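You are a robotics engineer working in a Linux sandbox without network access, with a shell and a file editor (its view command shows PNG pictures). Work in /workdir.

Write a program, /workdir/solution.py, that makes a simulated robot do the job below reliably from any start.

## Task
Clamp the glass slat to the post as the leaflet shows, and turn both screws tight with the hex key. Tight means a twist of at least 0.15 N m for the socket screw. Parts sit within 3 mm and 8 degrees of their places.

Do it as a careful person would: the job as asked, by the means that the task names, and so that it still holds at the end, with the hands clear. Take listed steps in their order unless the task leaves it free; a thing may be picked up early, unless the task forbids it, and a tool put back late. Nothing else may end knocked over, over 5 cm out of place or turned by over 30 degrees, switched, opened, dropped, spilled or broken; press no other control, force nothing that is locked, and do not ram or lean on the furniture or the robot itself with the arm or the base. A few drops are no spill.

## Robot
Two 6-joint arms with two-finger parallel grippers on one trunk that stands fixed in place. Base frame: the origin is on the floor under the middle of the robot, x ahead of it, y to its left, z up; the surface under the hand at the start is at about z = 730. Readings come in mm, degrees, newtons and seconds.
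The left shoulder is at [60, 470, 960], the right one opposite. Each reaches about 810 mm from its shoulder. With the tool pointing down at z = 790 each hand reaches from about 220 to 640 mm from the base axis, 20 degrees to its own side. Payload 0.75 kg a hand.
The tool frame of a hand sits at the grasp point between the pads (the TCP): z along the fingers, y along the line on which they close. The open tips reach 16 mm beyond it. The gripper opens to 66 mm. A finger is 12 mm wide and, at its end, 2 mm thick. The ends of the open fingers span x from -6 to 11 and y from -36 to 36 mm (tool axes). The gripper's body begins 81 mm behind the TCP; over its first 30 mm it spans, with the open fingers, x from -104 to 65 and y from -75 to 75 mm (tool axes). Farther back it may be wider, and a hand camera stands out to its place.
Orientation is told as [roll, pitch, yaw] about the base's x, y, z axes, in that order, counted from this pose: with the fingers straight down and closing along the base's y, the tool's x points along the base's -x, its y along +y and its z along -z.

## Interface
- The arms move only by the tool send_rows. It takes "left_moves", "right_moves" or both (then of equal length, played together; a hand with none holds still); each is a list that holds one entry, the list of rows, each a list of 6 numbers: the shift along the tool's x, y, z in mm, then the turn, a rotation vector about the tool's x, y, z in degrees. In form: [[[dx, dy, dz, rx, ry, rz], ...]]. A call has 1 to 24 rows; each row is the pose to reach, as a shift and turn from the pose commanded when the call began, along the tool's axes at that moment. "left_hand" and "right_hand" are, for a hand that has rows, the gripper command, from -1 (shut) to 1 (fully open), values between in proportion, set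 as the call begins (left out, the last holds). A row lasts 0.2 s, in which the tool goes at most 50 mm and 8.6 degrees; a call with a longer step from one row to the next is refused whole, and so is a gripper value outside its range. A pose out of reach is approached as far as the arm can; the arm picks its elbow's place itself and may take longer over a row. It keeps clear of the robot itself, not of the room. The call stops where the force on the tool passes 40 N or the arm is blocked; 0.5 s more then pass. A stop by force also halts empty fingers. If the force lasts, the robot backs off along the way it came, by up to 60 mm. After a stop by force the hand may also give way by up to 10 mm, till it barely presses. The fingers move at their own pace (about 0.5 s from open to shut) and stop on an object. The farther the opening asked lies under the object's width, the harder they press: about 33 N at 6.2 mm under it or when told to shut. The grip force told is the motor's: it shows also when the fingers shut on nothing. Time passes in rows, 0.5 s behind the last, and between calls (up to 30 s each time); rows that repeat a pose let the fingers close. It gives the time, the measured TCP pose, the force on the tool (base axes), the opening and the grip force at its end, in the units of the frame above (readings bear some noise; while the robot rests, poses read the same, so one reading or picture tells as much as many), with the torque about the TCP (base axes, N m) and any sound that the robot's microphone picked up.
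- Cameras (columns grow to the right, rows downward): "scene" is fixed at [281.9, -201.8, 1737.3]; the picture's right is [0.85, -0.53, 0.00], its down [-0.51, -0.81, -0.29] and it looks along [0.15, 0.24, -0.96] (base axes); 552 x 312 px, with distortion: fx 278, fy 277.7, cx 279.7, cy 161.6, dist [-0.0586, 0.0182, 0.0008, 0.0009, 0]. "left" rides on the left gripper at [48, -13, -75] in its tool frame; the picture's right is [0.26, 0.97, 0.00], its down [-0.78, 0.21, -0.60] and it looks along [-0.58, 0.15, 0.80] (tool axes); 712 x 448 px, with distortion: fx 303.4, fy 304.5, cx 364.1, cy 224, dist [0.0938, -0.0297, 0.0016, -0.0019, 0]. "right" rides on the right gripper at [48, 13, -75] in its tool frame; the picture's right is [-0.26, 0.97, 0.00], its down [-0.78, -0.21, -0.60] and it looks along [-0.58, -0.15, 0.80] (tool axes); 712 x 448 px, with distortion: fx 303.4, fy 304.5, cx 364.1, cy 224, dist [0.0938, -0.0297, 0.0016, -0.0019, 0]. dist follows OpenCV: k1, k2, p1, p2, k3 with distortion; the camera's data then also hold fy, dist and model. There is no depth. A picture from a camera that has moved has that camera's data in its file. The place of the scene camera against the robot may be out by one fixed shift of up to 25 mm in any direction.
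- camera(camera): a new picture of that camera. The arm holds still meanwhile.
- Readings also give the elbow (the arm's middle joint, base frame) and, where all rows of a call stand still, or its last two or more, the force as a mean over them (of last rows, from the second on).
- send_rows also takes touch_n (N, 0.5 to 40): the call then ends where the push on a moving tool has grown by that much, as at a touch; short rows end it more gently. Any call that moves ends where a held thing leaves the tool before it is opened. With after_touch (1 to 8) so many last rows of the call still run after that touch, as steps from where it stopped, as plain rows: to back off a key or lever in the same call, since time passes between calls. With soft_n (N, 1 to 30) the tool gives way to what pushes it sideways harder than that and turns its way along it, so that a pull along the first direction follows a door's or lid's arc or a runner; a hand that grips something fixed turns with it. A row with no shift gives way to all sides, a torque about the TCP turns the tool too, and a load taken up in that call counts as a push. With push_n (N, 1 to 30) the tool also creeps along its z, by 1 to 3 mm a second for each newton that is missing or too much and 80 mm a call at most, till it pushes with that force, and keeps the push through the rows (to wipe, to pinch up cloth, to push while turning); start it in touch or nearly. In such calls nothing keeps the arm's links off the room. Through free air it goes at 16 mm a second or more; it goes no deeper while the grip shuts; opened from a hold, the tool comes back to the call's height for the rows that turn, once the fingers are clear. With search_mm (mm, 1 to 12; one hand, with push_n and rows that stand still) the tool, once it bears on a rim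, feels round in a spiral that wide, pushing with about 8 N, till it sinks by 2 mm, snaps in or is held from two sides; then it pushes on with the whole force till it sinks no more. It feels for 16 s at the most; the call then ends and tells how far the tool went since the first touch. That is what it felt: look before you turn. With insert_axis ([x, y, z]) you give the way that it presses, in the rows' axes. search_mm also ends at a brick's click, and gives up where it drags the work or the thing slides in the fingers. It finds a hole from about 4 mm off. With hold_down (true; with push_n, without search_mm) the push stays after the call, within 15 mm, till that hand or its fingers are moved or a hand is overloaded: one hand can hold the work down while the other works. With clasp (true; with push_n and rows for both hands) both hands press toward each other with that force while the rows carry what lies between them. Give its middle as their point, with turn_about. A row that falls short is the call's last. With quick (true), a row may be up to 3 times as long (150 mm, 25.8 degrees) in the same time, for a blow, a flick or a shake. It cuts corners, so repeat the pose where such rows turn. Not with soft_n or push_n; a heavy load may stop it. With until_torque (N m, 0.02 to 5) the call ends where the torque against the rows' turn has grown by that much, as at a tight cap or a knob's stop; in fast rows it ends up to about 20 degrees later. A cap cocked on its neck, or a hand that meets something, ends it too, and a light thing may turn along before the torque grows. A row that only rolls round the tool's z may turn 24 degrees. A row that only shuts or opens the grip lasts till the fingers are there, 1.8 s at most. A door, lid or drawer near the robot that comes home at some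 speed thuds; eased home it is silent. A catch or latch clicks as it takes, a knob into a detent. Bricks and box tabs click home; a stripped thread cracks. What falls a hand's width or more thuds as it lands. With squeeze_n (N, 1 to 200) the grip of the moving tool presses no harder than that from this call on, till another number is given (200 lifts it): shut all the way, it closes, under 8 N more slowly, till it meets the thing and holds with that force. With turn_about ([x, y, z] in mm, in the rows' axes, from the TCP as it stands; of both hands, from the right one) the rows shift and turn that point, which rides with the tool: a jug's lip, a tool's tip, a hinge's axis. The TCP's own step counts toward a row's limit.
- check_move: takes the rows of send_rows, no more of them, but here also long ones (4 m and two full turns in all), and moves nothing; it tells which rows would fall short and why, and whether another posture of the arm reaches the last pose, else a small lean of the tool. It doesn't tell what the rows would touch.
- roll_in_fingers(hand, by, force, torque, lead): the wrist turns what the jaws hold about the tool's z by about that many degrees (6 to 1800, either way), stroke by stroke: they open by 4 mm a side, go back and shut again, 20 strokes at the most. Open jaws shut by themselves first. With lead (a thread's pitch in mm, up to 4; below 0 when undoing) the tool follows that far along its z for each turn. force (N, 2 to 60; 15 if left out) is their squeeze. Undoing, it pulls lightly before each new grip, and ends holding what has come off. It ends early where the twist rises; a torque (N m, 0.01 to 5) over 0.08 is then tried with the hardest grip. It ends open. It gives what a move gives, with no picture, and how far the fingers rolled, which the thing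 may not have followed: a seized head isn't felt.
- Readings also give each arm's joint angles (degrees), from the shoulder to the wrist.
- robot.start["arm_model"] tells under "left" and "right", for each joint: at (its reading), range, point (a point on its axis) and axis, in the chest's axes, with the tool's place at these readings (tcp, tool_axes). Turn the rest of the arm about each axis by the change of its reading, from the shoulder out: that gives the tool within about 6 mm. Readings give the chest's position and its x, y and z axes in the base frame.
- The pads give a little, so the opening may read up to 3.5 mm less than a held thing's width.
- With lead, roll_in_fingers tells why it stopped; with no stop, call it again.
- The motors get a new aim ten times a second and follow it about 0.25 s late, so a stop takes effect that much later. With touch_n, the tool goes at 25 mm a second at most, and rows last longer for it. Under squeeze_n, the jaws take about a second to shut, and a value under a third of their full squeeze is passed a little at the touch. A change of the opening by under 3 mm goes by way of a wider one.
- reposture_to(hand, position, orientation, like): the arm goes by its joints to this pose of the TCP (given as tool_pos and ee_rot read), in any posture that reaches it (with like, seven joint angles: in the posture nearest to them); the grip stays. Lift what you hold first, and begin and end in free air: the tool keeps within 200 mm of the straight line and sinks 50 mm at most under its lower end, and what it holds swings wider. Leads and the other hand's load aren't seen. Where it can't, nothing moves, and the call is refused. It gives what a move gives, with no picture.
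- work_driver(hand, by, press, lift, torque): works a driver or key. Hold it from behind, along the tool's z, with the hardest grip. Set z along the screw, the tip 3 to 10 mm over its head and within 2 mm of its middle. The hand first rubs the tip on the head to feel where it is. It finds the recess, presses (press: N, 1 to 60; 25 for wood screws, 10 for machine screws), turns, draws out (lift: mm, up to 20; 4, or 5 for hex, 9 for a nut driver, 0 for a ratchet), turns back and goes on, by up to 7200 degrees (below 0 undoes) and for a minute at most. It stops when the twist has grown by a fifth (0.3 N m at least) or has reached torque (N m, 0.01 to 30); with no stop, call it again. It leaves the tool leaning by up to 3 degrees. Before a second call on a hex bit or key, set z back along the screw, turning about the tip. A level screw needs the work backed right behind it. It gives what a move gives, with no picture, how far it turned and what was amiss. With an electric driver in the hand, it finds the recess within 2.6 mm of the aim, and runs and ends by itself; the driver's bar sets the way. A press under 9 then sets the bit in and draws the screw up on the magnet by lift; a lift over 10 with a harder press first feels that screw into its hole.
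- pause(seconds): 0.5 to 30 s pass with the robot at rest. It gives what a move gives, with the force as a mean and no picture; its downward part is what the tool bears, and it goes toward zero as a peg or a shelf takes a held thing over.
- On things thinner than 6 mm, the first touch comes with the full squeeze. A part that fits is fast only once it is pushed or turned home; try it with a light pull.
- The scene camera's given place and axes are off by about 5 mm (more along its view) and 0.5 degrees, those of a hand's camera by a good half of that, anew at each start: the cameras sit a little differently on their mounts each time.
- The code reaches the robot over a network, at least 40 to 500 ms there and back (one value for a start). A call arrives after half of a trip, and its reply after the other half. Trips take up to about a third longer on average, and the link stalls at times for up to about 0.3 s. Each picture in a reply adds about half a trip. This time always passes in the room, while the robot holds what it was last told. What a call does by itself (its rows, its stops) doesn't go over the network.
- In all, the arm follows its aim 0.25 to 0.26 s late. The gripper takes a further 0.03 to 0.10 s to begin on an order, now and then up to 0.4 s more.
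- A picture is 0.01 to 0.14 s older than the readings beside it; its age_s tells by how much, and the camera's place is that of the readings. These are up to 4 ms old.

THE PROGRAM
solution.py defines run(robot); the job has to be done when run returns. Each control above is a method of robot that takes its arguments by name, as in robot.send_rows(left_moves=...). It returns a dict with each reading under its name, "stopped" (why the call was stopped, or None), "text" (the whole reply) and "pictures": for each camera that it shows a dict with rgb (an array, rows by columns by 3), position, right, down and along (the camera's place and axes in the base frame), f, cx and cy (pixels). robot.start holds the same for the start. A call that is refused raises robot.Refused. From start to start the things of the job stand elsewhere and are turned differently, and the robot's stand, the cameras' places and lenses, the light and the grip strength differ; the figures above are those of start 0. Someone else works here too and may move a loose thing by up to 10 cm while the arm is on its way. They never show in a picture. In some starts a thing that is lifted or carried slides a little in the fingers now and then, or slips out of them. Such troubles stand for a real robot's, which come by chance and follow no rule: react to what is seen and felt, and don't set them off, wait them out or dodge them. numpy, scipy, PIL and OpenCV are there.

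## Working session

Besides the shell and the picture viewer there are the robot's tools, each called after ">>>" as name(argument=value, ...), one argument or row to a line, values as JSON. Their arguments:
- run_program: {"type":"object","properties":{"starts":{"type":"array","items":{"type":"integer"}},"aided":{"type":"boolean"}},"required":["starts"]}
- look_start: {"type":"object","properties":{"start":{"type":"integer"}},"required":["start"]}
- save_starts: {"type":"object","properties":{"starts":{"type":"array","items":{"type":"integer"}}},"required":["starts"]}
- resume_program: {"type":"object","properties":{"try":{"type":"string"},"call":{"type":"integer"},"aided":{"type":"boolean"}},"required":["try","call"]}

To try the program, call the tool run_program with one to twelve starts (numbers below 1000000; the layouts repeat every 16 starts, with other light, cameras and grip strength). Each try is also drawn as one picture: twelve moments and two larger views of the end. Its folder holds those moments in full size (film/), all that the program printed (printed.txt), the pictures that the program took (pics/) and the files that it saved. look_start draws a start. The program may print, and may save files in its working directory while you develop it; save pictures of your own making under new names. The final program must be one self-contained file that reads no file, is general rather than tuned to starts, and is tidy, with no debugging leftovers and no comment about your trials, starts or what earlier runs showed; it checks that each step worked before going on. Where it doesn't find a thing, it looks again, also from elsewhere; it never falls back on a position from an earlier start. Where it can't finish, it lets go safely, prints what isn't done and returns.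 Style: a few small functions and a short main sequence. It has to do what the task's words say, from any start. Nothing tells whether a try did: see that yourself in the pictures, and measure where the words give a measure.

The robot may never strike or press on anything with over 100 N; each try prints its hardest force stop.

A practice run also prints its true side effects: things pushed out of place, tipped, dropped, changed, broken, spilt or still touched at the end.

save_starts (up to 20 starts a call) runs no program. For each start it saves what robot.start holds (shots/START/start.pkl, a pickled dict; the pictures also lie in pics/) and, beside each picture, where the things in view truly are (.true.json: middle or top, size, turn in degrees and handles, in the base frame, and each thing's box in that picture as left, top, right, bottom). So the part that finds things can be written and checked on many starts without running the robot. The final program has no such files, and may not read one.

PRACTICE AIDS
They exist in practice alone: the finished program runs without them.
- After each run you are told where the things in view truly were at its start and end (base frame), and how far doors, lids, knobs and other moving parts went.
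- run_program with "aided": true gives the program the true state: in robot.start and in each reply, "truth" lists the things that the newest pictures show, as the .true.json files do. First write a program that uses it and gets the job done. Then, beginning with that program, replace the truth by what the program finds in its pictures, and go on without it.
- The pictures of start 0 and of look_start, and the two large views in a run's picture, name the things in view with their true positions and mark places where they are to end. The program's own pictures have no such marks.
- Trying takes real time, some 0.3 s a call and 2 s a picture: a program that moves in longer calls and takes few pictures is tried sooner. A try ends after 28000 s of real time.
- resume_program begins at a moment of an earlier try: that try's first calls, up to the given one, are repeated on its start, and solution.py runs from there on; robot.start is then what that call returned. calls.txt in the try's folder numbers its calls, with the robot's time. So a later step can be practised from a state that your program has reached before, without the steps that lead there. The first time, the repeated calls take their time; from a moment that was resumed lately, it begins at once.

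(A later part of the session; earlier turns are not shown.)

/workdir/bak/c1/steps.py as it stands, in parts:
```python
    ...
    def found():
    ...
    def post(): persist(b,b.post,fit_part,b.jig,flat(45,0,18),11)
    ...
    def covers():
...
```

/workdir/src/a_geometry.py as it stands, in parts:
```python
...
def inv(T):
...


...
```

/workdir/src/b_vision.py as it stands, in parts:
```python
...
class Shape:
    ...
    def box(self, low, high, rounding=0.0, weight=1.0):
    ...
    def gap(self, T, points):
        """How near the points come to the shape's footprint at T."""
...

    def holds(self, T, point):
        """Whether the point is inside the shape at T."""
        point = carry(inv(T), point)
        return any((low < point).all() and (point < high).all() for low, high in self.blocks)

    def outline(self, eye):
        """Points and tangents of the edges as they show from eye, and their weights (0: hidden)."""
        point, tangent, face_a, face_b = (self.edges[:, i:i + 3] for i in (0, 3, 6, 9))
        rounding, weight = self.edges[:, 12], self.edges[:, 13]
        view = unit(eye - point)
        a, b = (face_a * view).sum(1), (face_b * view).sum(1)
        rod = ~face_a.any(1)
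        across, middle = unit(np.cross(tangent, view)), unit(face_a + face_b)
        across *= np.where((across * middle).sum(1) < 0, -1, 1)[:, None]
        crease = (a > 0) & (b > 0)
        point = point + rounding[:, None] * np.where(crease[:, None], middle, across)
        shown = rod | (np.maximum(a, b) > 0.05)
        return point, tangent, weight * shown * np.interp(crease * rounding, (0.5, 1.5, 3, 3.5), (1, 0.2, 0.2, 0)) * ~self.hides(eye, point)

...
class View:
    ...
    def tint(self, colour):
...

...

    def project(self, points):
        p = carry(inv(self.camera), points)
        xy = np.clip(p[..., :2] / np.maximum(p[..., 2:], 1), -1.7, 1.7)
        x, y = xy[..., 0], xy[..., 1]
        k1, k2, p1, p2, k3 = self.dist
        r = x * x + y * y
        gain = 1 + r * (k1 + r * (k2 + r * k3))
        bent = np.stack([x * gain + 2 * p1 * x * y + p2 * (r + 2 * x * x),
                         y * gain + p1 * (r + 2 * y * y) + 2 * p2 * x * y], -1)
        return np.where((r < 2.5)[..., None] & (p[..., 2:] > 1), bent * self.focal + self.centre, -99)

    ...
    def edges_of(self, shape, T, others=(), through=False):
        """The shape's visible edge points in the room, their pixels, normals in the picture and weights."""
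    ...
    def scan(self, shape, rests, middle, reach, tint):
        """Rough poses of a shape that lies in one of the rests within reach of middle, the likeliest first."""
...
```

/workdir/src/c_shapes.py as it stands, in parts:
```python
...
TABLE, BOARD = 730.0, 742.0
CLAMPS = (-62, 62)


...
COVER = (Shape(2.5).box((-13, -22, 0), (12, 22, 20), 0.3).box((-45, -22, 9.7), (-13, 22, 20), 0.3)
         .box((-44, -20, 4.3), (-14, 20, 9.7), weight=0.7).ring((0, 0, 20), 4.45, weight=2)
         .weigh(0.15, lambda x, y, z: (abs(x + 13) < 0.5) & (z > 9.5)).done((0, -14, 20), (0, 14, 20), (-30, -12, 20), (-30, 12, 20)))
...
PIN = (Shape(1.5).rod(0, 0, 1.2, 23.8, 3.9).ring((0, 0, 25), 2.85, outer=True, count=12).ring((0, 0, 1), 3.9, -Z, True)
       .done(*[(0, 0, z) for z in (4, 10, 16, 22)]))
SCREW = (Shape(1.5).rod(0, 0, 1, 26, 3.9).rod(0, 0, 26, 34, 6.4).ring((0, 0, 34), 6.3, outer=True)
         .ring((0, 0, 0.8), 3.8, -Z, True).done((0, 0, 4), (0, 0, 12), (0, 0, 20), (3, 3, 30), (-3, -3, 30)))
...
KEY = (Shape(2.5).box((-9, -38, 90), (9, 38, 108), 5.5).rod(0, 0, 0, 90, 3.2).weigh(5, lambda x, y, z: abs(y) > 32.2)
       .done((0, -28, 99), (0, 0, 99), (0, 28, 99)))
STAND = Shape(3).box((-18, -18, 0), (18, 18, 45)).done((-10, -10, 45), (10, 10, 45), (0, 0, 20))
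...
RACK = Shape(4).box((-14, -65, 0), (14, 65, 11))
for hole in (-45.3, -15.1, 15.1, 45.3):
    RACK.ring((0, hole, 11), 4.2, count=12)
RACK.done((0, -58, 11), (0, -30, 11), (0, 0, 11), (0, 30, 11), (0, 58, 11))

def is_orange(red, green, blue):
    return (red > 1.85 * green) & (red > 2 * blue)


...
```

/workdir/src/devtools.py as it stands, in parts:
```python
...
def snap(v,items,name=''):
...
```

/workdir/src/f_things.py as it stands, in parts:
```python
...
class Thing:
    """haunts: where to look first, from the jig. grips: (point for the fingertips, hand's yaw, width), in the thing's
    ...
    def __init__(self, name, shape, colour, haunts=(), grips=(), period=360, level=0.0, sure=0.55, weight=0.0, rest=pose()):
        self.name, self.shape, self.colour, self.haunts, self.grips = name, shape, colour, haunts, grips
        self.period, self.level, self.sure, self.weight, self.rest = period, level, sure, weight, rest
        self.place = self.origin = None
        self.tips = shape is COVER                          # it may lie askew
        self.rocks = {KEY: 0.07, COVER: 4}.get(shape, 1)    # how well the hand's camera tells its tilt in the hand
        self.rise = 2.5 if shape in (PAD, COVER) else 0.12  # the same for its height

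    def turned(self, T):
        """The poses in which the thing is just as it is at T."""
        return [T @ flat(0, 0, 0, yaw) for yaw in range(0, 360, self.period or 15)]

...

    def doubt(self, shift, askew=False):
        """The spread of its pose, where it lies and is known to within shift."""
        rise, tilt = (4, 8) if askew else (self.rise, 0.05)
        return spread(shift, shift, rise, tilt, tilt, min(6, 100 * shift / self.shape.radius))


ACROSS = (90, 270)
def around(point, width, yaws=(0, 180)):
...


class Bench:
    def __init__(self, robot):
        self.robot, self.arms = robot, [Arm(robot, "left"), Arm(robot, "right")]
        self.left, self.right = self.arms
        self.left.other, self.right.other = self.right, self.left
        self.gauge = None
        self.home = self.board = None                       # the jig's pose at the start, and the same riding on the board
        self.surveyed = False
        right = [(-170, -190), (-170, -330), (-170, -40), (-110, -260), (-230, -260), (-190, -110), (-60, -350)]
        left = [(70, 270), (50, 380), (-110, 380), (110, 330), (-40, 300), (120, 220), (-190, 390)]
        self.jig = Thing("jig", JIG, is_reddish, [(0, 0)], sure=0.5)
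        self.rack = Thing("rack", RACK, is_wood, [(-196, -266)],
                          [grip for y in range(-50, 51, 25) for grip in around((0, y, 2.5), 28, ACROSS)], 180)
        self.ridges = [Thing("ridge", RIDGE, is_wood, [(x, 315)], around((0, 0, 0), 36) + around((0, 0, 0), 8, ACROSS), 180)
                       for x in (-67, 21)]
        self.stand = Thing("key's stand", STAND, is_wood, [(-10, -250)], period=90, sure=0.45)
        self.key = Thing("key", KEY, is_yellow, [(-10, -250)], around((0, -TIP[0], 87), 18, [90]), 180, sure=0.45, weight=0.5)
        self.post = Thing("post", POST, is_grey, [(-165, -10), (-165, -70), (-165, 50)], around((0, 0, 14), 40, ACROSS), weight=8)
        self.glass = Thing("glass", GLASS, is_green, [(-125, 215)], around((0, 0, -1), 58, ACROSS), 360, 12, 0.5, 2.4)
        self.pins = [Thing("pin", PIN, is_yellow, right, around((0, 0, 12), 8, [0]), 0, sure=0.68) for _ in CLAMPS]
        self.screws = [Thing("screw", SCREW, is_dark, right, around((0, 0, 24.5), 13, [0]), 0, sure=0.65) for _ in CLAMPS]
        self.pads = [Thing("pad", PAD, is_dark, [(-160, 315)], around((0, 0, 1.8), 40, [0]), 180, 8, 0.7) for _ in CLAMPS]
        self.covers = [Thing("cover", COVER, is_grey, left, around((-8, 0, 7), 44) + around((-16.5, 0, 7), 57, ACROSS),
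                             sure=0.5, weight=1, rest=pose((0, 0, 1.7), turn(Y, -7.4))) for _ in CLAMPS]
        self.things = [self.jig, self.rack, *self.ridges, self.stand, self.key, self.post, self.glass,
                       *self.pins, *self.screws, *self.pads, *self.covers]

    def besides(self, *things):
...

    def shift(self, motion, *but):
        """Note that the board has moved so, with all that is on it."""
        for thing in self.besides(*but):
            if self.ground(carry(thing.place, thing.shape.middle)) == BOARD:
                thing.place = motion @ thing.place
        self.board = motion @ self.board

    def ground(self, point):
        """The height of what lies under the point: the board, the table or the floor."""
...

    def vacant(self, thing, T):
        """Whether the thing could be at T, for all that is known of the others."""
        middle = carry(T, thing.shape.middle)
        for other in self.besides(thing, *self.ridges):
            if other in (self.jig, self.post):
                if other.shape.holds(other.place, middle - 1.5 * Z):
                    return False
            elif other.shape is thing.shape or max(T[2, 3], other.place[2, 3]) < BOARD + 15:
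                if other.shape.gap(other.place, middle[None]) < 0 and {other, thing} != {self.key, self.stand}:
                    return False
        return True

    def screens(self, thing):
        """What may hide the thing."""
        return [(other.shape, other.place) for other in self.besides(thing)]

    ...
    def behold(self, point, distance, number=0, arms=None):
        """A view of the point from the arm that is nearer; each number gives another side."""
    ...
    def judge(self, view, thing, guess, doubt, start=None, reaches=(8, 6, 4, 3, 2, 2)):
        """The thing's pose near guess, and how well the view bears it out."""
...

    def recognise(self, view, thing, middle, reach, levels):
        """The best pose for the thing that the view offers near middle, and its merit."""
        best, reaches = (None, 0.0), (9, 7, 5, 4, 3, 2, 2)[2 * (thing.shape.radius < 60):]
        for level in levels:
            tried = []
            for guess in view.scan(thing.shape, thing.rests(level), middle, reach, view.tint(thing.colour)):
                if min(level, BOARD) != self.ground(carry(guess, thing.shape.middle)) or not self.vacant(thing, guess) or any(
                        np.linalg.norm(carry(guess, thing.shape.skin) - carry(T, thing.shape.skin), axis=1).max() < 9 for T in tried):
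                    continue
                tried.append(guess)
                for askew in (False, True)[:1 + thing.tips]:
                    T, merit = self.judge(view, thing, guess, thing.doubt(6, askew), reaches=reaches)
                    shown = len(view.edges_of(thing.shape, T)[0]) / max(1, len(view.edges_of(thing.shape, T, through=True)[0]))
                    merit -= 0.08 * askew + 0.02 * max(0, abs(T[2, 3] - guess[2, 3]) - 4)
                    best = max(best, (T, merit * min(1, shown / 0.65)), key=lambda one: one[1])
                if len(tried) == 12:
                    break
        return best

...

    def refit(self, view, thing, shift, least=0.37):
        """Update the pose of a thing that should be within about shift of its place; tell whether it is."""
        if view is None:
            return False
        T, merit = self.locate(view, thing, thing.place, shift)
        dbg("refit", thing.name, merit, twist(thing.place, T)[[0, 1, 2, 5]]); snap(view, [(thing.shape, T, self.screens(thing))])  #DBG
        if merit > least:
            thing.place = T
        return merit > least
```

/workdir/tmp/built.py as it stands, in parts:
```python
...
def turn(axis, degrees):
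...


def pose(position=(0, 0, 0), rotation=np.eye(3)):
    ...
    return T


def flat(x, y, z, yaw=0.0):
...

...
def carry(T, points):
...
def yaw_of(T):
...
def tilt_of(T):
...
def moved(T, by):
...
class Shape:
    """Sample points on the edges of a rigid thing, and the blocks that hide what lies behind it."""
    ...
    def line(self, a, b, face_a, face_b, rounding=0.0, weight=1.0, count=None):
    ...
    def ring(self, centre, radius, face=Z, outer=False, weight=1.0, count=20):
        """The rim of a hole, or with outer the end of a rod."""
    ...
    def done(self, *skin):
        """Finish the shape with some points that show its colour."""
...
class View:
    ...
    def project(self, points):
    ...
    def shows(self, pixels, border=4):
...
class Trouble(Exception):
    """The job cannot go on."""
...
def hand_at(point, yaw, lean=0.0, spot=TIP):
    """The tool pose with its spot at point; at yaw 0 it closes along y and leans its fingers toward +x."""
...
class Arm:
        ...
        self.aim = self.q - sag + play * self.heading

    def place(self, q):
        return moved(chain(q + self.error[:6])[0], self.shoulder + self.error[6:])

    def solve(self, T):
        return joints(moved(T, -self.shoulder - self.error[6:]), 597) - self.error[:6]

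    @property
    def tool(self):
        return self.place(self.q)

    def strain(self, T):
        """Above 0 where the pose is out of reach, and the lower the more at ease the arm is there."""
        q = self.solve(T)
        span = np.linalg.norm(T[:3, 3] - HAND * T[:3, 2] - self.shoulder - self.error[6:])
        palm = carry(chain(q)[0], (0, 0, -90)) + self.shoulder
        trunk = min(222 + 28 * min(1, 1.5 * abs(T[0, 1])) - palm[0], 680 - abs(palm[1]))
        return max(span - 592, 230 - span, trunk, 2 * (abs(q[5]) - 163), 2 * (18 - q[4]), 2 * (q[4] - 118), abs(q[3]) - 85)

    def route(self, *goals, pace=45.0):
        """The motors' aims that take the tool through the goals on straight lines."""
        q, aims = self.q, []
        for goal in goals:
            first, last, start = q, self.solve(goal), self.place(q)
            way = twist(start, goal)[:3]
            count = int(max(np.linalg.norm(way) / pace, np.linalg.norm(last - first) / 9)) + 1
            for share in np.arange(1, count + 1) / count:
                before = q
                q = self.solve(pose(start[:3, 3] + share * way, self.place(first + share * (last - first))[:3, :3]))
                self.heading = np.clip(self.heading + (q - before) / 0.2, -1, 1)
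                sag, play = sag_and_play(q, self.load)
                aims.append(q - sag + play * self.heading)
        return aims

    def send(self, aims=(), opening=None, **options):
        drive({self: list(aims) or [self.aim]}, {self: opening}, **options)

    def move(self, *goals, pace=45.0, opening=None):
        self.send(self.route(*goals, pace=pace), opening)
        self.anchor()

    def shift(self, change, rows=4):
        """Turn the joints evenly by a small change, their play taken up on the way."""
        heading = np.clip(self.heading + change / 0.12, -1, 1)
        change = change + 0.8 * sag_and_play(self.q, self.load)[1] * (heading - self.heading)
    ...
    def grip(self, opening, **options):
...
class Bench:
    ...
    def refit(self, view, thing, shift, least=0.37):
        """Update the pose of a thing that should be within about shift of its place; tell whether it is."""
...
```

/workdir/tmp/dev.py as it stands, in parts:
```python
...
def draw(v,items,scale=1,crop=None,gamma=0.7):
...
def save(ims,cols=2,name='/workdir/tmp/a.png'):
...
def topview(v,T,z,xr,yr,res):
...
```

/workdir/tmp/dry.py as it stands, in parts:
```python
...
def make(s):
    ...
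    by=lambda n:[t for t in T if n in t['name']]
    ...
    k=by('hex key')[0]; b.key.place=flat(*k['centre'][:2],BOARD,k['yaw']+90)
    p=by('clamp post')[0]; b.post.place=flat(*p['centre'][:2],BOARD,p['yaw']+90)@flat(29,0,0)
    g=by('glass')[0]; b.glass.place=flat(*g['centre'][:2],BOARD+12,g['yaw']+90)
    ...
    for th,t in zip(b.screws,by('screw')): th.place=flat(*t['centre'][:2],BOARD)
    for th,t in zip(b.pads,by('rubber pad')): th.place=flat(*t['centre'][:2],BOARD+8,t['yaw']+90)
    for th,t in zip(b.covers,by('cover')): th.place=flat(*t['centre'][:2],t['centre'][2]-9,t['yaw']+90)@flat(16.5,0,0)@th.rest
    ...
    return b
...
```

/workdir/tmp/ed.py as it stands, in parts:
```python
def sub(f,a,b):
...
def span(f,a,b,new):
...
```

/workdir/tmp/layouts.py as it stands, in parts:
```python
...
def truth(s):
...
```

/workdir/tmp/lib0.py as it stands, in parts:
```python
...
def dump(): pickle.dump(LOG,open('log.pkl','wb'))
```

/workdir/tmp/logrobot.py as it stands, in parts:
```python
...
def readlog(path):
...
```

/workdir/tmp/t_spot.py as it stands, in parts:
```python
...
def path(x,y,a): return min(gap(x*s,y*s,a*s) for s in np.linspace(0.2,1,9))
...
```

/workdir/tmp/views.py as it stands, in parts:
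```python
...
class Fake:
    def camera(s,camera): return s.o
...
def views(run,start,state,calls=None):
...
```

```bash
cd /workdir; cat tmp/layouts.py; cat > tmp/fp.py <<'E'
import sys,glob,re; sys.path[:0]=['/workdir/tmp','/workdir/src']
from layouts import truth
import numpy as np,collections
res=collections.defaultdict(list)
for d in sorted(glob.glob('/workdir/runs/04[0-9]_*')):
    s=int(d.split('start')[1]); T=truth(s%16); name=None
    for l in open(d+'/dbg.txt'):
        if 'MARK found' in l: break
        w=re.sub(r'[\[\](),]|array',' ',l).split()
        if len(w)<5 or w[1] not in('find','close'): continue
        if w[1]=='find':
            if w[3]=='stand': w.pop(3)
            name=w[2]; m=float(w[4]); p=w[5:7]
        else: m=float(w[2]); p=w[3:5]
        if p[0]=='None' or name not in('pin','screw','pad','cover','post','glass'): continue
        p=np.array(p,float); e=min(np.linalg.norm(p-t['centre'][:2]) for t in T if name in t['name'])
        ok=e<{'cover':23,'post':38}.get(name,8)
        res[name,w[1],ok].append(int(100*m) if ok or m<.5 else f'{int(100*m)}@{s}:{w[0]}')
for k in sorted(res): print(k,' '.join(map(str,sorted(res[k],key=lambda v:int(str(v)[:2].strip('@')))[-14 if not k[2] else 0:][:22])))
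E
python3 tmp/fp.py
```

```text
import sys,glob,json; sys.path[:0]=['/workdir/tmp','/workdir/src']
from c_shapes import *
def truth(s):
    out={}
    for f in sorted(glob.glob(f'/workdir/shots/{s}/pics/*.true.json')):
        d=json.load(open(f)); L=d if isinstance(d,list) else d.get('things',d)
        for t in L:
            c=t.get('centre') or t.get('middle')
            out[(t['name'],round(c[0]),round(c[1]))]=t
    return list(out.values())
if __name__=='__main__':
    W=np.full((4*330,4*400,3),255,np.uint8)
    for s in range(16):
        T=truth(s); im=np.full((330,400,3),255,np.uint8); k=.36
        P=lambda p:(int(200-(p[1]+20)*k),int(325-(p[0]-0)*k*1.0))
        j=[t for t in T if 'jig' in t['name']][0]['centre']
        def rect(M,lo,hi,col,th=1): cv2.polylines(im,[np.int32([P(carry(M,(x,y,0))) for x,y in ((lo[0],lo[1]),(hi[0],lo[1]),(hi[0],hi[1]),(lo[0],hi[1]))])],True,col,th)
        J=flat(j[0],j[1],0); rect(J,(-270,-430),(130,430),(180,180,180)); rect(J,(-85,-145),(85,145),(0,100,255),2); rect(J,(-210,-331),(-182,-201),(0,150,150)); rect(J,(-28,-268),(8,-232),(0,150,150)); rect(J,(-230,186),(-20,244),(0,180,0))
        for sg in (1,-1):
            for r,c in ((500,(255,150,150)),(590,(200,200,255))): cv2.circle(im,P((60,470*sg)),int(r*k),c)
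        for t in T:
            c=t['centre']; n=t['name']
            if 'post' in n and 'clamp' in n:
                M=flat(c[0],c[1],0,t['yaw']+90)@flat(29,0,0); rect(M,(-20,-115),(20,115),(0,0,0),2); rect(M,(-78,40),(-20,84),(0,0,0)); rect(M,(-78,-84),(-20,-40),(0,0,0))
                m=M[:2,3]; print(s,'jig',j[:2],'tube',m.round(),'yaw',round(wrap(t['yaw']+90)),'lever R',round(np.hypot(m[0]-60,m[1]+470)),'L',round(np.hypot(m[0]-60,m[1]-470)))
            if 'pin' in n: cv2.circle(im,P(c),3,(0,190,220),-1)
            if 'screw' in n: cv2.circle(im,P(c),3,(0,0,0),-1)
            if 'cover' in n: rect(flat(c[0],c[1],0,t['yaw']+90),(-28,-22),(28,22),(90,90,90))
            if 'pad' in n: rect(flat(c[0],c[1],0,t['yaw']+90),(-15,-20),(15,20),(0,0,0))
        cv2.putText(im,str(s),(5,20),0,.7,(0,0,255),2); W[s//4*330:s//4*330+330,s%4*400:s%4*400+400]=im
    cv2.imwrite('/workdir/tmp/a.png',np.vstack([W[i*330:i*330+270] for i in range(4)]))
('cover', 'close', np.False_) 28 28 30 32 32 33 33 34 35 38 38 51@15:96 66@18:85 76@2:85
('cover', 'close', np.True_) 25 28 38 50 50 55 56 59 60 62 62 62 62 65 67 67 67 69 69 72 80
('cover', 'find', np.False_) 42 43 44 44 44 46 49 49 56@12:122 56@4:93 60@2:83 65@28:124 66@18:83 75@15:94
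('cover', 'find', np.True_) 20 21 22 24 26 26 28 28 30 31 31 32 33 37 39 44 53 53 55 56 56 59
('glass', 'close', np.False_) 73@12:79 73@2:67 76@15:84 77@28:77 82@18:67
('glass', 'close', np.True_) 68 70 70 77 78 81 82
('glass', 'find', np.False_) 69@12:77 73@2:65 75@28:75 78@15:82
('glass', 'find', np.True_) 71 76 76 81 81 81 82 82
('pad', 'close', np.False_) 72@3:95 77@3:107 81@12:87 82@28:81 84@28:85 85@12:83 87@15:88 88@15:92 88@2:75 89@2:71
('pad', 'close', np.True_) 67 68 69 70 82 83 84 84 84 85 87 89 89 89 90 90 90 92
('pad', 'find', np.False_) 57@3:105 67@3:93 82@15:90 86@12:81 86@12:85 86@2:73 89@2:69 90@28:83 92@15:86 92@28:79
('pad', 'find', np.True_) 79 82 84 88 89 89 90 91 91 91 92 92 92 92 93 94 94 94
('pin', 'close', np.False_) 60@12:48 68@17:75 70@12:66 71@12:52 72@28:48 75@9:54 82@3:50 82@28:64 85@15:71 86@3:62
('pin', 'close', np.True_) 69 72 79 80 81 81 81 81 83 84 84 86 86 87 88
('pin', 'find', np.False_) 72@12:64 72@17:52 76@15:62 81@12:46 82@3:60 85@15:69 85@3:48 85@28:62 87@15:58 87@2:50 89@18:50 89@28:46 91@2:46 91@9:52
('pin', 'find', np.True_) 18 27 28 33 40 42 45 56 74 75 80 81 84 84 85 85 86 86 88 89 89 90
('post', 'close', np.False_) 62@3:45
('post', 'close', np.True_) 59 60 67 74 74 75 76 77 77 78 79
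('post', 'find', np.False_) 73@3:43
('post', 'find', np.True_) 63 63 66 74 76 77 77 78 78 79 82
('screw', 'close', np.False_) 56@4:64 73@12:70 78@12:74 79@3:66 80@28:72 81@28:68 86@3:78
('screw', 'close', np.True_) 70 77 77 77 78 79 80 80 80 81 81 82 83 83 85 85 86 89
('screw', 'find', np.False_) 34 44 45 46 47 63@6:67 71@12:72 74@12:68 75@4:62 84@28:70 86@3:64 87@2:54 88@3:76 90@28:66
('screw', 'find', np.True_) 48 73 77 78 81 82 83 83 84 85 86 87 88 88 89 89 90 91
```

```bash
cd /workdir; cat > tmp/harv.py <<'E'
"""collect survey views of aided runs with the true things in the program's frame -> tmp/harv.pk"""
import sys,glob,pickle; sys.path[:0]=['/workdir/tmp','/workdir/src']
from views import *
def true_things(T,b):
    "set b's things from truth list T (latest entries), in the program's frame"
    by=lambda n:[t for t in T if n in t['name'] and 'centre' in t]
    j=by('jig')[0]; M=b.jig.place@inv(flat(*j['centre'][:2],BOARD,j['yaw']+90)); out={}
    def P(t,z,off=pose()): return M@flat(*t['centre'][:2],z,t['yaw']+90)@off
    out['post']=[P(t,BOARD,flat(29,0,0)) for t in by('clamp post')]; out['glass']=[P(t,BOARD+12) for t in by('glass')]
    out['pin']=[P(t,BOARD) for t in by('pin') if 'jig' not in t['name']]; out['screw']=[P(t,BOARD) for t in by('screw')]
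    out['pad']=[P(t,BOARD+8) for t in by('rubber pad')]; out['cover']=[P(t,t['centre'][2]-9,flat(16.5,0,0)@b.covers[0].rest) for t in by('cover')]
    return out
if __name__=='__main__':
  data=[]
  for d in sorted(glob.glob('/workdir/runs/04[01]_*')):
    run,s=int(d.split('/')[-1][:3]),int(d.split('start')[1]); st=glob.glob(d+'/state_*found.pkl')
    if not st: continue
    last=int(st[0].split('_')[-2]); first=min(int(l[1:].split(']')[0]) for l in open(d+'/dbg.txt') if ' find ' in l)
    T=[]; V=[]
    for n,name,k,o in readlog(d+'/log.pk'):
        if n>last: break
        for t in o.get('truth') or []:
            if 'centre' in t and not any(u['name']==t['name'] and np.hypot(*np.subtract(u['centre'],t['centre'])[:2])<6 for u in T): T.append(t)
    for n,b,a,v,tr in views(run,s,'%03d_start%d/state_*found'%(run,s),range(first,last+1)):
        V.append((n,dict(rgb=v.rgb.astype(np.uint8),f=v.focal[0],fy=v.focal[1],cx=v.centre[0],cy=v.centre[1],dist=v.dist,right=X,down=Y,along=Z),v.camera,v.free))
        if n>=last: break
    tt=true_things(T,b); data.append((run,s,tt,V)); print(run,s,len(V),{k:len(v) for k,v in tt.items()},[ (t.name,np.round(min(np.linalg.norm((t.place-p)[:2,3]) for p in tt[t.name]))) for t in (*b.pins,*b.screws,*b.covers,b.post,b.glass,*b.pads) if t.place is not None and min(np.linalg.norm((t.place-p)[:2,3]) for p in tt[t.name])>4])
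  pickle.dump(data,open('/workdir/tmp/harv.pk','wb'))
E
python3 tmp/harv.py
```

```text
40 1 43 {'post': 1, 'glass': 1, 'pin': 2, 'screw': 2, 'pad': 2, 'cover': 2} [('pin', np.float64(4.0)), ('screw', np.float64(4.0))]
40 12 48 {'post': 1, 'glass': 1, 'pin': 2, 'screw': 2, 'pad': 2, 'cover': 2} [('screw', np.float64(5.0))]
40 15 37 {'post': 1, 'glass': 1, 'pin': 2, 'screw': 2, 'pad': 2, 'cover': 2} []
40 2 28 {'post': 1, 'glass': 1, 'pin': 2, 'screw': 2, 'pad': 2, 'cover': 2} [('pin', np.float64(5.0)), ('screw', np.float64(6.0)), ('post', np.float64(5.0))]
40 3 62 {'post': 1, 'glass': 1, 'pin': 2, 'screw': 2, 'pad': 2, 'cover': 2} [('cover', np.float64(5.0)), ('pad', np.float64(256.0)), ('pad', np.float64(258.0))]
40 4 33 {'post': 1, 'glass': 1, 'pin': 2, 'screw': 2, 'pad': 2, 'cover': 2} []
40 6 34 {'post': 1, 'glass': 1, 'pin': 2, 'screw': 2, 'pad': 2, 'cover': 2} []
40 9 41 {'post': 1, 'glass': 1, 'pin': 2, 'screw': 2, 'pad': 2, 'cover': 2} []
41 17 39 {'post': 1, 'glass': 1, 'pin': 2, 'screw': 2, 'pad': 2, 'cover': 2} [('pin', np.float64(118.0))]
41 18 28 {'post': 1, 'glass': 1, 'pin': 2, 'screw': 2, 'pad': 2, 'cover': 2} [('pin', np.float64(5.0)), ('screw', np.float64(6.0)), ('cover', np.float64(4.0)), ('post', np.float64(4.0))]
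41 20 31 {'post': 1, 'glass': 1, 'pin': 2, 'screw': 2, 'pad': 2, 'cover': 2} [('cover', np.float64(5.0)), ('cover', np.float64(21.0)), ('pad', np.float64(5.0)), ('pad', np.float64(5.0))]
41 28 49 {'post': 1, 'glass': 1, 'pin': 2, 'screw': 2, 'pad': 2, 'cover': 3} []
```

```bash
cd /workdir; mkdir -p bak/c3; cp src/*.py bak/c3/; cat tmp/ed.py; python3 - <<'E'
import sys; sys.path[:0]=['/workdir/tmp','/workdir/src']
from views import *
for run,s,st in ((41,17,'041_start17/state_*screw1'),(41,28,'041_start28/state_*cover1')):
    L=[]
    for n,b,a,v,tr in views(run,s,st):
        for t in tr or []:
            if 'screw' in t['name'] and t.get('tilt',0)>60:
                px=v.project(np.array(t['centre'],float)); d=np.linalg.norm(v.camera[:3,3]-t['centre'])
                if v.shows(px[None])[0]: L.append((n,int(d)))
    print(s,L)
E
```

```text
def sub(f,a,b):
    s=open('/workdir/src/'+f).read(); assert s.count(a)==1,(f,a,s.count(a)); open('/workdir/src/'+f,'w').write(s.replace(a,b))
def span(f,a,b,new):
    s=open('/workdir/src/'+f).read(); assert s.count(a)==1,(f,a,s.count(a)); i=s.index(a); j=s.index(b,i+1) if b else len(s); open('/workdir/src/'+f,'w').write(s[:i]+new+s[j:])
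17 [(162, 373), (164, 361), (188, 213), (196, 180), (234, 263), (237, 177), (240, 170), (496, 165), (501, 170), (504, 268), (507, 266), (519, 310), (531, 253), (540, 249), (548, 313), (555, 279)]
28 [(190, 177), (190, 220), (192, 205), (217, 419), (224, 432), (227, 423), (231, 439), (231, 331), (233, 316), (238, 304), (260, 179), (262, 149), (267, 134), (286, 231), (385, 382), (387, 373), (395, 385)]
```

```bash
cd /workdir; python3 - <<'E'
import sys; sys.path[:0]=['/workdir/tmp','/workdir/src']
from views import *
from dev import topview
ims=[]
for n,b,a,v,tr in views(41,17,'041_start17/state_*screw1',range(500,582)):
    c=carry(b.board,(-140,260,5)); px=v.project(c)
    if v.shows(px[None],60)[0]:
        im=topview(v,b.board,12,(-280,40),(130,400),0.5); im=(255*(im/255.)**.7).astype(np.uint8)
        for x in range(-250,40,50): cv2.line(im,(0,2*(40-x)),(8,2*(40-x)),(255,0,0)); cv2.putText(im,str(x),(10,2*(40-x)+4),0,.4,(255,0,0))
        for y in range(150,400,50): cv2.line(im,(2*(400-y),0),(2*(400-y),8),(255,0,0)); cv2.putText(im,str(y),(2*(400-y)-10,20),0,.4,(255,0,0))
        ims.append(im); print(n,carry(inv(b.board),v.camera[:3,3]))
save(ims[:3],3)
E
```

```text
504 [-263.24 -397.46  244.03]
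540 [-264.27 -362.81  238.49]
557 [-297.78  135.96  242.55]
561 [-277.62  275.62  236.43]
```

View /workdir/tmp/a.png

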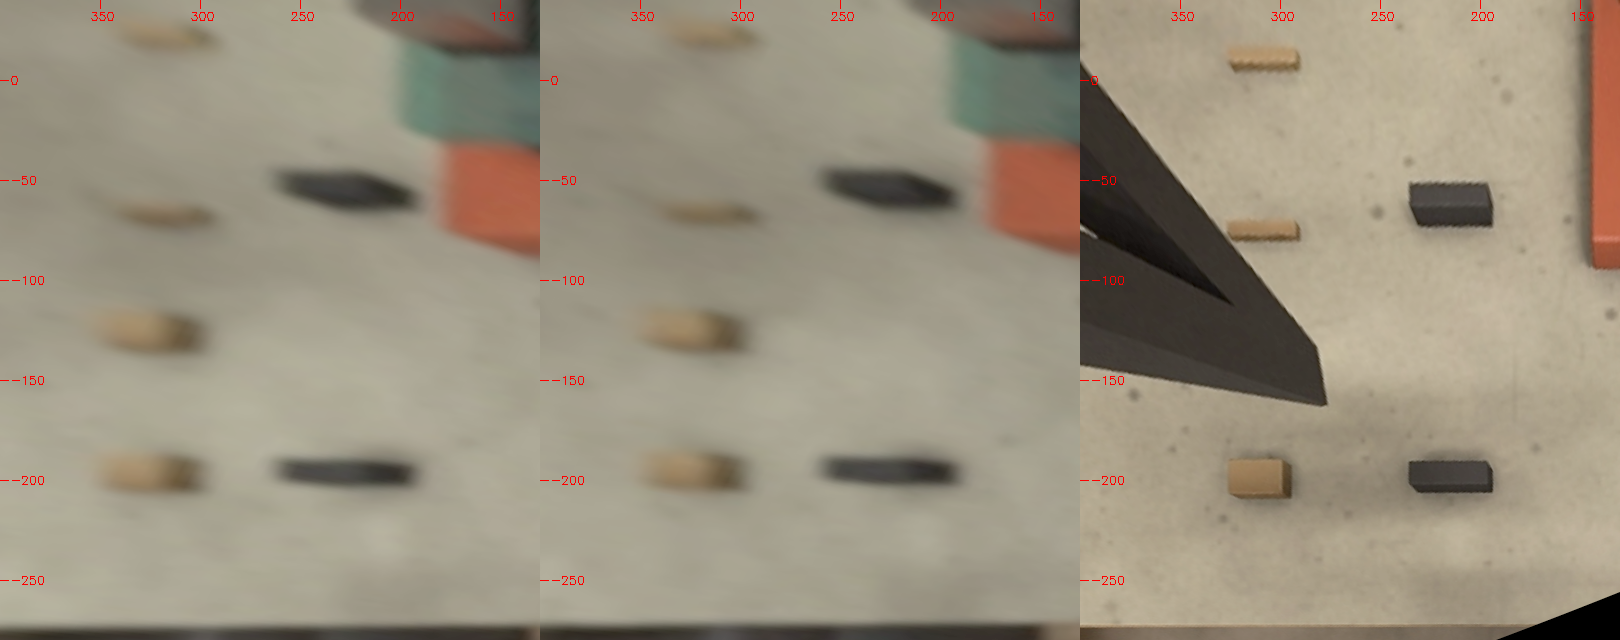

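```bash
cd /workdir; python3 - <<'E'
import sys; sys.path[:0]=['/workdir/tmp','/workdir/src']
from views import *
ims=[]
for run,s,calls in ((41,17,(119,121)),(41,18,range(90,110)),(41,28,range(140,156))):
  for n,b,a,v,tr in views(run,s,'041_start%d/state_*found'%s,calls):
    if a is not b.right: continue
    b.refit(v,b.rack,3); c=b.rack.place@pose((0,0,0)); 
    best=min((-45.3,-15.1,15.1,45.3),key=lambda y:np.linalg.norm(carry(c,(0,y,11))-v.camera[:3,3])+1e3*(not v.shows(v.project(carry(c,(0,y,11)))[None],20)[0]))
    px=v.project(carry(c,(0,best,11))); x,y=int(px[0]),int(px[1]); S=Shape().ring((0,best,11),4.2).done((0,0,0))
    ims.append(draw(v,[(S,c)],6,(x-40,y-30,x+40,y+30))); print(s,n,carry(inv(c),v.camera[:3,3])-(0,best,11))
save(ims[:6],3)
E
```

```text
17 119 [ 10.08  11.02 121.83]
17 121 [12.86 10.28 97.64]
18 100 [-13.61 -31.63 129.71]
18 102 [-14.97 -32.85  97.81]
28 147 [ 14.05  49.07 130.67]
28 149 [16.11 51.23 96.91]
```

View /workdir/tmp/a.png

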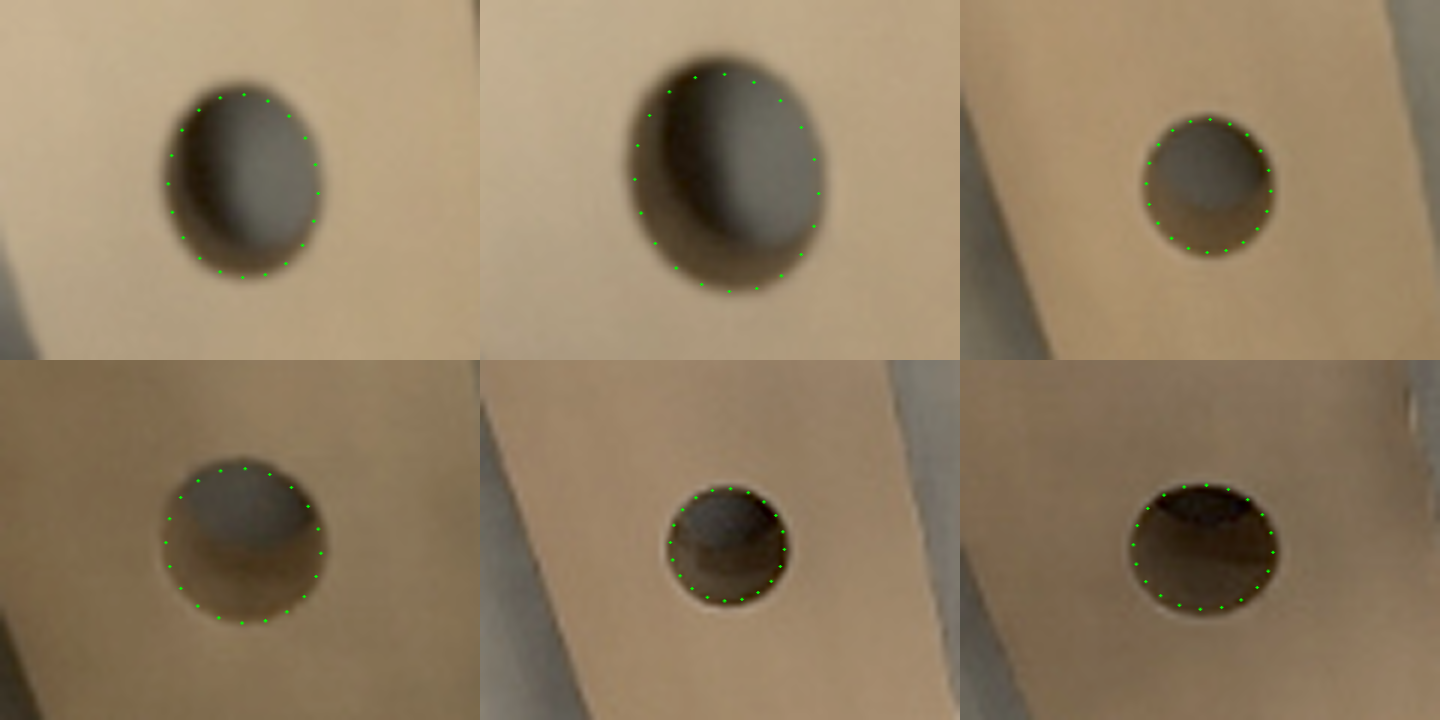

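```bash
cd /workdir; cat > tmp/e1.py <<'E'
import sys; sys.path.insert(0,'/workdir/tmp')
from ed import *
# ---- vision
span('b_vision.py','    def holds(self, T, point):','    def outline','''    def holds(self, T, points, margin=0.0):
        """Whether any of the points is inside the shape at T, or within margin beside it."""
        points, margin = carry(inv(T), np.atleast_2d(points)), (margin, margin, 0)
        return any(((low - margin < points) & (points < high + margin)).all(1).any() for low, high in self.blocks)

''')
sub('b_vision.py','''    def project(self, points):''','''    def without(self, others):
        """The same view, blind along the edges of the others (shape, pose)."""
        view = copy.copy(self)
        view.free = self.free.copy()
        for shape, T in others:
            _, pixels, normals, _ = self.edges_of(shape, T, [other for other in others if other[1] is not T])
            along = 5 * normals[:, ::-1] * (1, -1)
            cv2.polylines(view.free, np.int32(np.stack([pixels - along, pixels + along], 1).round()), False, 0, 4)
        return view

    def project(self, points):''')
sub('c_shapes.py',"RACK.ring((0, hole, 11), 4.2, count=12)","RACK.ring((0, hole, 11), 4.5, count=12)")
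sub('c_shapes.py',"for hole in (-45.3, -15.1, 15.1, 45.3):","for hole in HOLES:")
sub('c_shapes.py',"CLAMPS = (-62, 62)\n","CLAMPS = (-62, 62)                                          # along the post\nHOLES = (45.3, 15.1, -15.1, -45.3)                          # along the rack\n")
sub('c_shapes.py','''

def is_orange''','''RESTS = (Shape(4).box((-201, 195, 0), (-189, 235, 12)).box((-61, 195, 0), (-49, 235, 12))       # of the glass and the pads
         .box((-204, 301, 0), (-186, 329, 7.9)).box((-134, 301, 0), (-116, 329, 7.9)).done((0, 0, 0)))
SLAB = Shape(5).box((-270, -430, -12), (130, 430, 0))
LYING = {PIN: (pose((0, 0, 4), turn(Y, -90)), -18, 8),      # its pose when it has fallen over, where to grip it, its width
         SCREW: (pose((0, 0, 3.3), turn(Y, -83)), -26.3, 13),
         KEY: (pose((0, 0, 3), turn(Y, -86.5)), -56, 6.5)}


def is_orange''')
# ---- things
span('f_things.py','    def turned(self, T):','    def doubt(','''    @property
    def middle(self):
        return carry(self.place, self.shape.middle)

    @property
    def fallen(self):
        return tilt_of(self.place) > 60

    def turned(self, T):
        """The poses in which the thing is just as it is at T; one that has fallen may be stood up in any turn."""
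        if tilt_of(T) > 60:
            return [T, T @ pose((0, 0, 25), turn(X, 180))][:1 + (self.shape is PIN)]
        return [T @ flat(0, 0, 0, yaw) for yaw in range(0, 360, 15 if self.fallen else self.period or 15)]

    def rests(self, spot, step, lying=False):
        """The poses in which it can stand, or else lie, with its middle over the spot."""
        rest, period = (LYING[self.shape][0], 360) if lying else (self.rest, self.period or 1)
        rest = moved(rest, -carry(rest, self.shape.middle) * (1, 1, 0))
        return [flat(*spot, yaw) @ rest for yaw in range(0, period, step)]

    def grasps(self, leans):
        """The tool's poses, in the thing's frame, that take it as it lies now, each with the width of the grip."""
        rest, grips = pose(), self.grips
        if self.fallen:
            rest, x, width = LYING[self.shape]
            grips = around((x, 0, 1.2), width)
        return [(inv(rest) @ hand_at(point + (0, 0, 4.5 * abs(np.sin(np.radians(lean)))), yaw, lean), width)
                for point, yaw, width in grips for lean in leans]

''')
sub('f_things.py',"        self.tips = shape is COVER                          # it may lie askew\n","")
sub('f_things.py',"        self.surveyed = False\n","")
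sub('f_things.py',"        self.stand = Thing(","        self.rests = Thing(\"rests\", RESTS, is_wood, [(0, 0)])\n        self.stand = Thing(")
sub('f_things.py',"self.things = [self.jig, self.rack,","self.things = [self.jig, self.rests, self.rack,")
sub('f_things.py',"around((0, 0, -1), 58, ACROSS), 360, 12, 0.5, 2.4)","\n                           around((0, 0, -1), 58, ACROSS) + around((0, 0, 1.5), 58, ACROSS), 360, 12, 0.5, 2.4)")
sub('f_things.py',"[(-125, 215)], \n","[(-125, 215)],\n")
sub('f_things.py',"if self.ground(carry(thing.place, thing.shape.middle)) == BOARD:","if self.ground(thing.middle) == BOARD:")
span('f_things.py','    def vacant(self, thing, T):','    def screens','''    def buried(self, point, thing, margin=0.0):
        """Whether the point is in the ground or in some other thing, or within margin beside one."""
        return point[2] < self.ground(point) or any(other.shape.holds(other.place, point, margin) for other in self.besides(thing))

    def vacant(self, thing, T):
        """Whether the thing could be at T, for all that is known of the others."""
        middle, hosts = carry(T, thing.shape.middle), {KEY: self.stand, STAND: self.key, SCREW: self.rack}
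        core = np.vstack([middle, middle + 0.7 * (carry(T, thing.shape.skin) - middle)])
        return not any(other.shape.holds(other.place, core) or np.linalg.norm(other.middle - middle) < 12 * (other.shape is thing.shape)
                       for other in self.besides(thing, hosts.get(thing.shape), self.rests, *self.ridges))

''')
span('f_things.py','    def recognise(self','    def refit(','''    def guesses(self, view, thing, middle, reach, level, lying):
        """A dozen distinct rough poses in which the thing could rest at that level."""
        rests, found = thing.rests((0, 0, level), int(np.clip(500 / thing.shape.radius, 4, 12)), lying), []
        for guess in view.scan(thing.shape, rests, middle, reach, view.tint(thing.colour)):
            skin, foot = carry(guess, thing.shape.skin), np.r_[carry(guess, thing.shape.middle)[:2], level]
            borne = level == BOARD + thing.level > BOARD or self.buried(foot - Z, thing, thing.shape.radius / 3)
            if borne and not self.buried(foot + 4.5 * Z, thing, -5 - 20 * (thing.shape is KEY)) and self.vacant(thing, guess) and all(
                    np.linalg.norm(skin - carry(T, thing.shape.skin), axis=1).max() > 9 for T in found):
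                found.append(guess)
            if len(found) == 12:
                break
        return found

    def recognise(self, view, thing, middle, reach, stances, decoys=()):
        """The best pose for the thing that the view offers near middle, and its merit; stances: (level, lying)."""
        best, reaches = (None, 0.0), (9, 7, 5, 4, 3, 2, 2)[2 * (thing.shape.radius < 60):]
        view = view.without([(SLAB, self.board), *self.screens(thing)])
        for level, lying in stances:
            for guess in self.guesses(view, thing, middle, reach, level, lying):
                for askew in (False, True)[:1 + (thing.shape is COVER or len(stances) > 1 and bool(lying or thing.period))]:
                    T, merit = self.judge(view, thing, guess, thing.doubt(6, askew), reaches=reaches)
                    shown = len(view.edges_of(thing.shape, T)[0]) / max(1, len(view.edges_of(thing.shape, T, through=True)[0]))
                    merit -= 0.08 * askew + 0.02 * max(0, abs(T[2, 3] - guess[2, 3]) - 4)
                    merit -= 0.1 * sum(np.linalg.norm(carry(T, thing.shape.middle) - decoy) < 15 for decoy in decoys)
                    best = max(best, (T, merit * min(1, shown / 0.6)), key=lambda one: one[1])
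        return best

    def search(self, thing, spots, stances):
        """Look for the thing at the spots in turn, and from nearer by where it seems to be; tell whether it is found."""
        last, decoys = thing.place, []
        for number, spot in enumerate(spots):
            side = sum(np.allclose(spot, earlier) for earlier in spots[:number])
            view = self.behold(spot, 240 + thing.shape.radius * 0.6, side)
            T, merit = self.recognise(view, thing, spot, 150, stances, decoys) if view else (None, 0)
            dbg("find", thing.name, number, merit, None if T is None else T[:3, 3]); view and snap(view, [] if T is None else [(thing.shape, T)])  #DBG
            if merit > thing.sure - 0.12:
                thing.place = T
                decoys.append(thing.middle)
                view = self.behold(thing.middle, 150 + thing.shape.radius, number + 1)
                T, merit = self.recognise(view, thing, thing.middle, 0 if thing.period == 0 else 60, stances) if view else (None, 0)
                dbg("  close", merit, None if T is None else (T[:3, 3], round(yaw_of(T)), round(tilt_of(T)))); view and snap(view, [] if T is None else [(thing.shape, T)])  #DBG
                thing.place = T if merit > thing.sure else last
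                if merit > thing.sure:
                    return True
        return False

    def haunts(self, thing):
        return [carry(self.board, (x, y, 15)) for x, y in thing.haunts] * 2

    def spot(self, thing):
        """Look for the thing where and as it is laid out; tell whether it is there."""
        return self.search(thing, self.haunts(thing), [(BOARD + thing.level, False)])

    def find(self, thing):
        """Look for the thing however it lies: where it was last, where it belongs, and then all over the board and beyond."""
        levels, spots = {BOARD + thing.level, TABLE, BOARD, BOARD + 18}, self.haunts(thing)
        if thing.place is None:
            spots[:0] = [carry(self.home, (150, y, 0)) for y in (270, 370) * 2 if thing.shape is COVER]
        elif self.refit(self.behold(thing.middle, 150 + thing.shape.radius, 1), thing, 3, thing.sure - 0.15):
            return
        else:
            levels |= {BOARD + top for top in (28, 38, 42, 58) if self.post.shape.gap(self.post.place, thing.middle[None]) < 40}
            spots[:0] = [np.r_[thing.middle[:2], BOARD + 15]] * 3
        spots += [carry(self.board, (x, y, 15)) for x in (-190, 0, 170) for y in (0, -170, 170, -340, 340)]
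        if not self.search(thing, spots, [(level, lying) for level in levels for lying in {False, thing.shape in LYING}]):
            raise Trouble(f"the {thing.name} is not to be found")

''')
E
python3 tmp/e1.py; python3 - <<'E'
import sys; sys.path[:0]=['/workdir/tmp','/workdir/src']
from logrobot import readlog
for run,s,lo,hi in ((41,18,588,606),(39,0,0,9999)):
  out=[]
  for n,name,k,o in readlog('/workdir/runs/%03d_start%d/log.pk'%(run,s)):
    if lo<=n<=hi and name=='send_rows' and 'left_moves' in k:
        r=k['left_moves'][0][-1]
        if abs(r[5])>2 and max(map(abs,r[:3]))<1: out.append('%d:%+.0f q%.1f T%.2f'%(n,r[5],o['left_joint angles'][-1] if 'left_joint angles' in o else 0,o['left_moment'][2]))
  print(' | '.join(out[-26:]))
E
```

```text
590:-171 q-64.7 T0.02 | 591:+86 q-151.2 T0.03 | 593:+85 q123.6 T0.02 | 597:-170 q59.8 T-0.03 | 599:+4 q56.9 T0.11 | 600:+4 q54.5 T0.26 | 601:+3 q51.5 T0.32 | 602:-3 q52.6 T0.04
539:-169 q-15.6 T0.01 | 540:+112 q-98.2 T-0.08 | 542:+5 q-102.1 T0.07 | 543:+5 q-105.9 T0.28 | 544:+5 q-110.8 T0.41 | 545:-5 q-107.8 T-0.04 | 562:-168 q125.4 T-0.02 | 564:+5 q122.2 T0.25 | 565:+5 q117.4 T0.33 | 566:+5 q112.6 T0.39 | 567:-5 q115.6 T-0.06
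```

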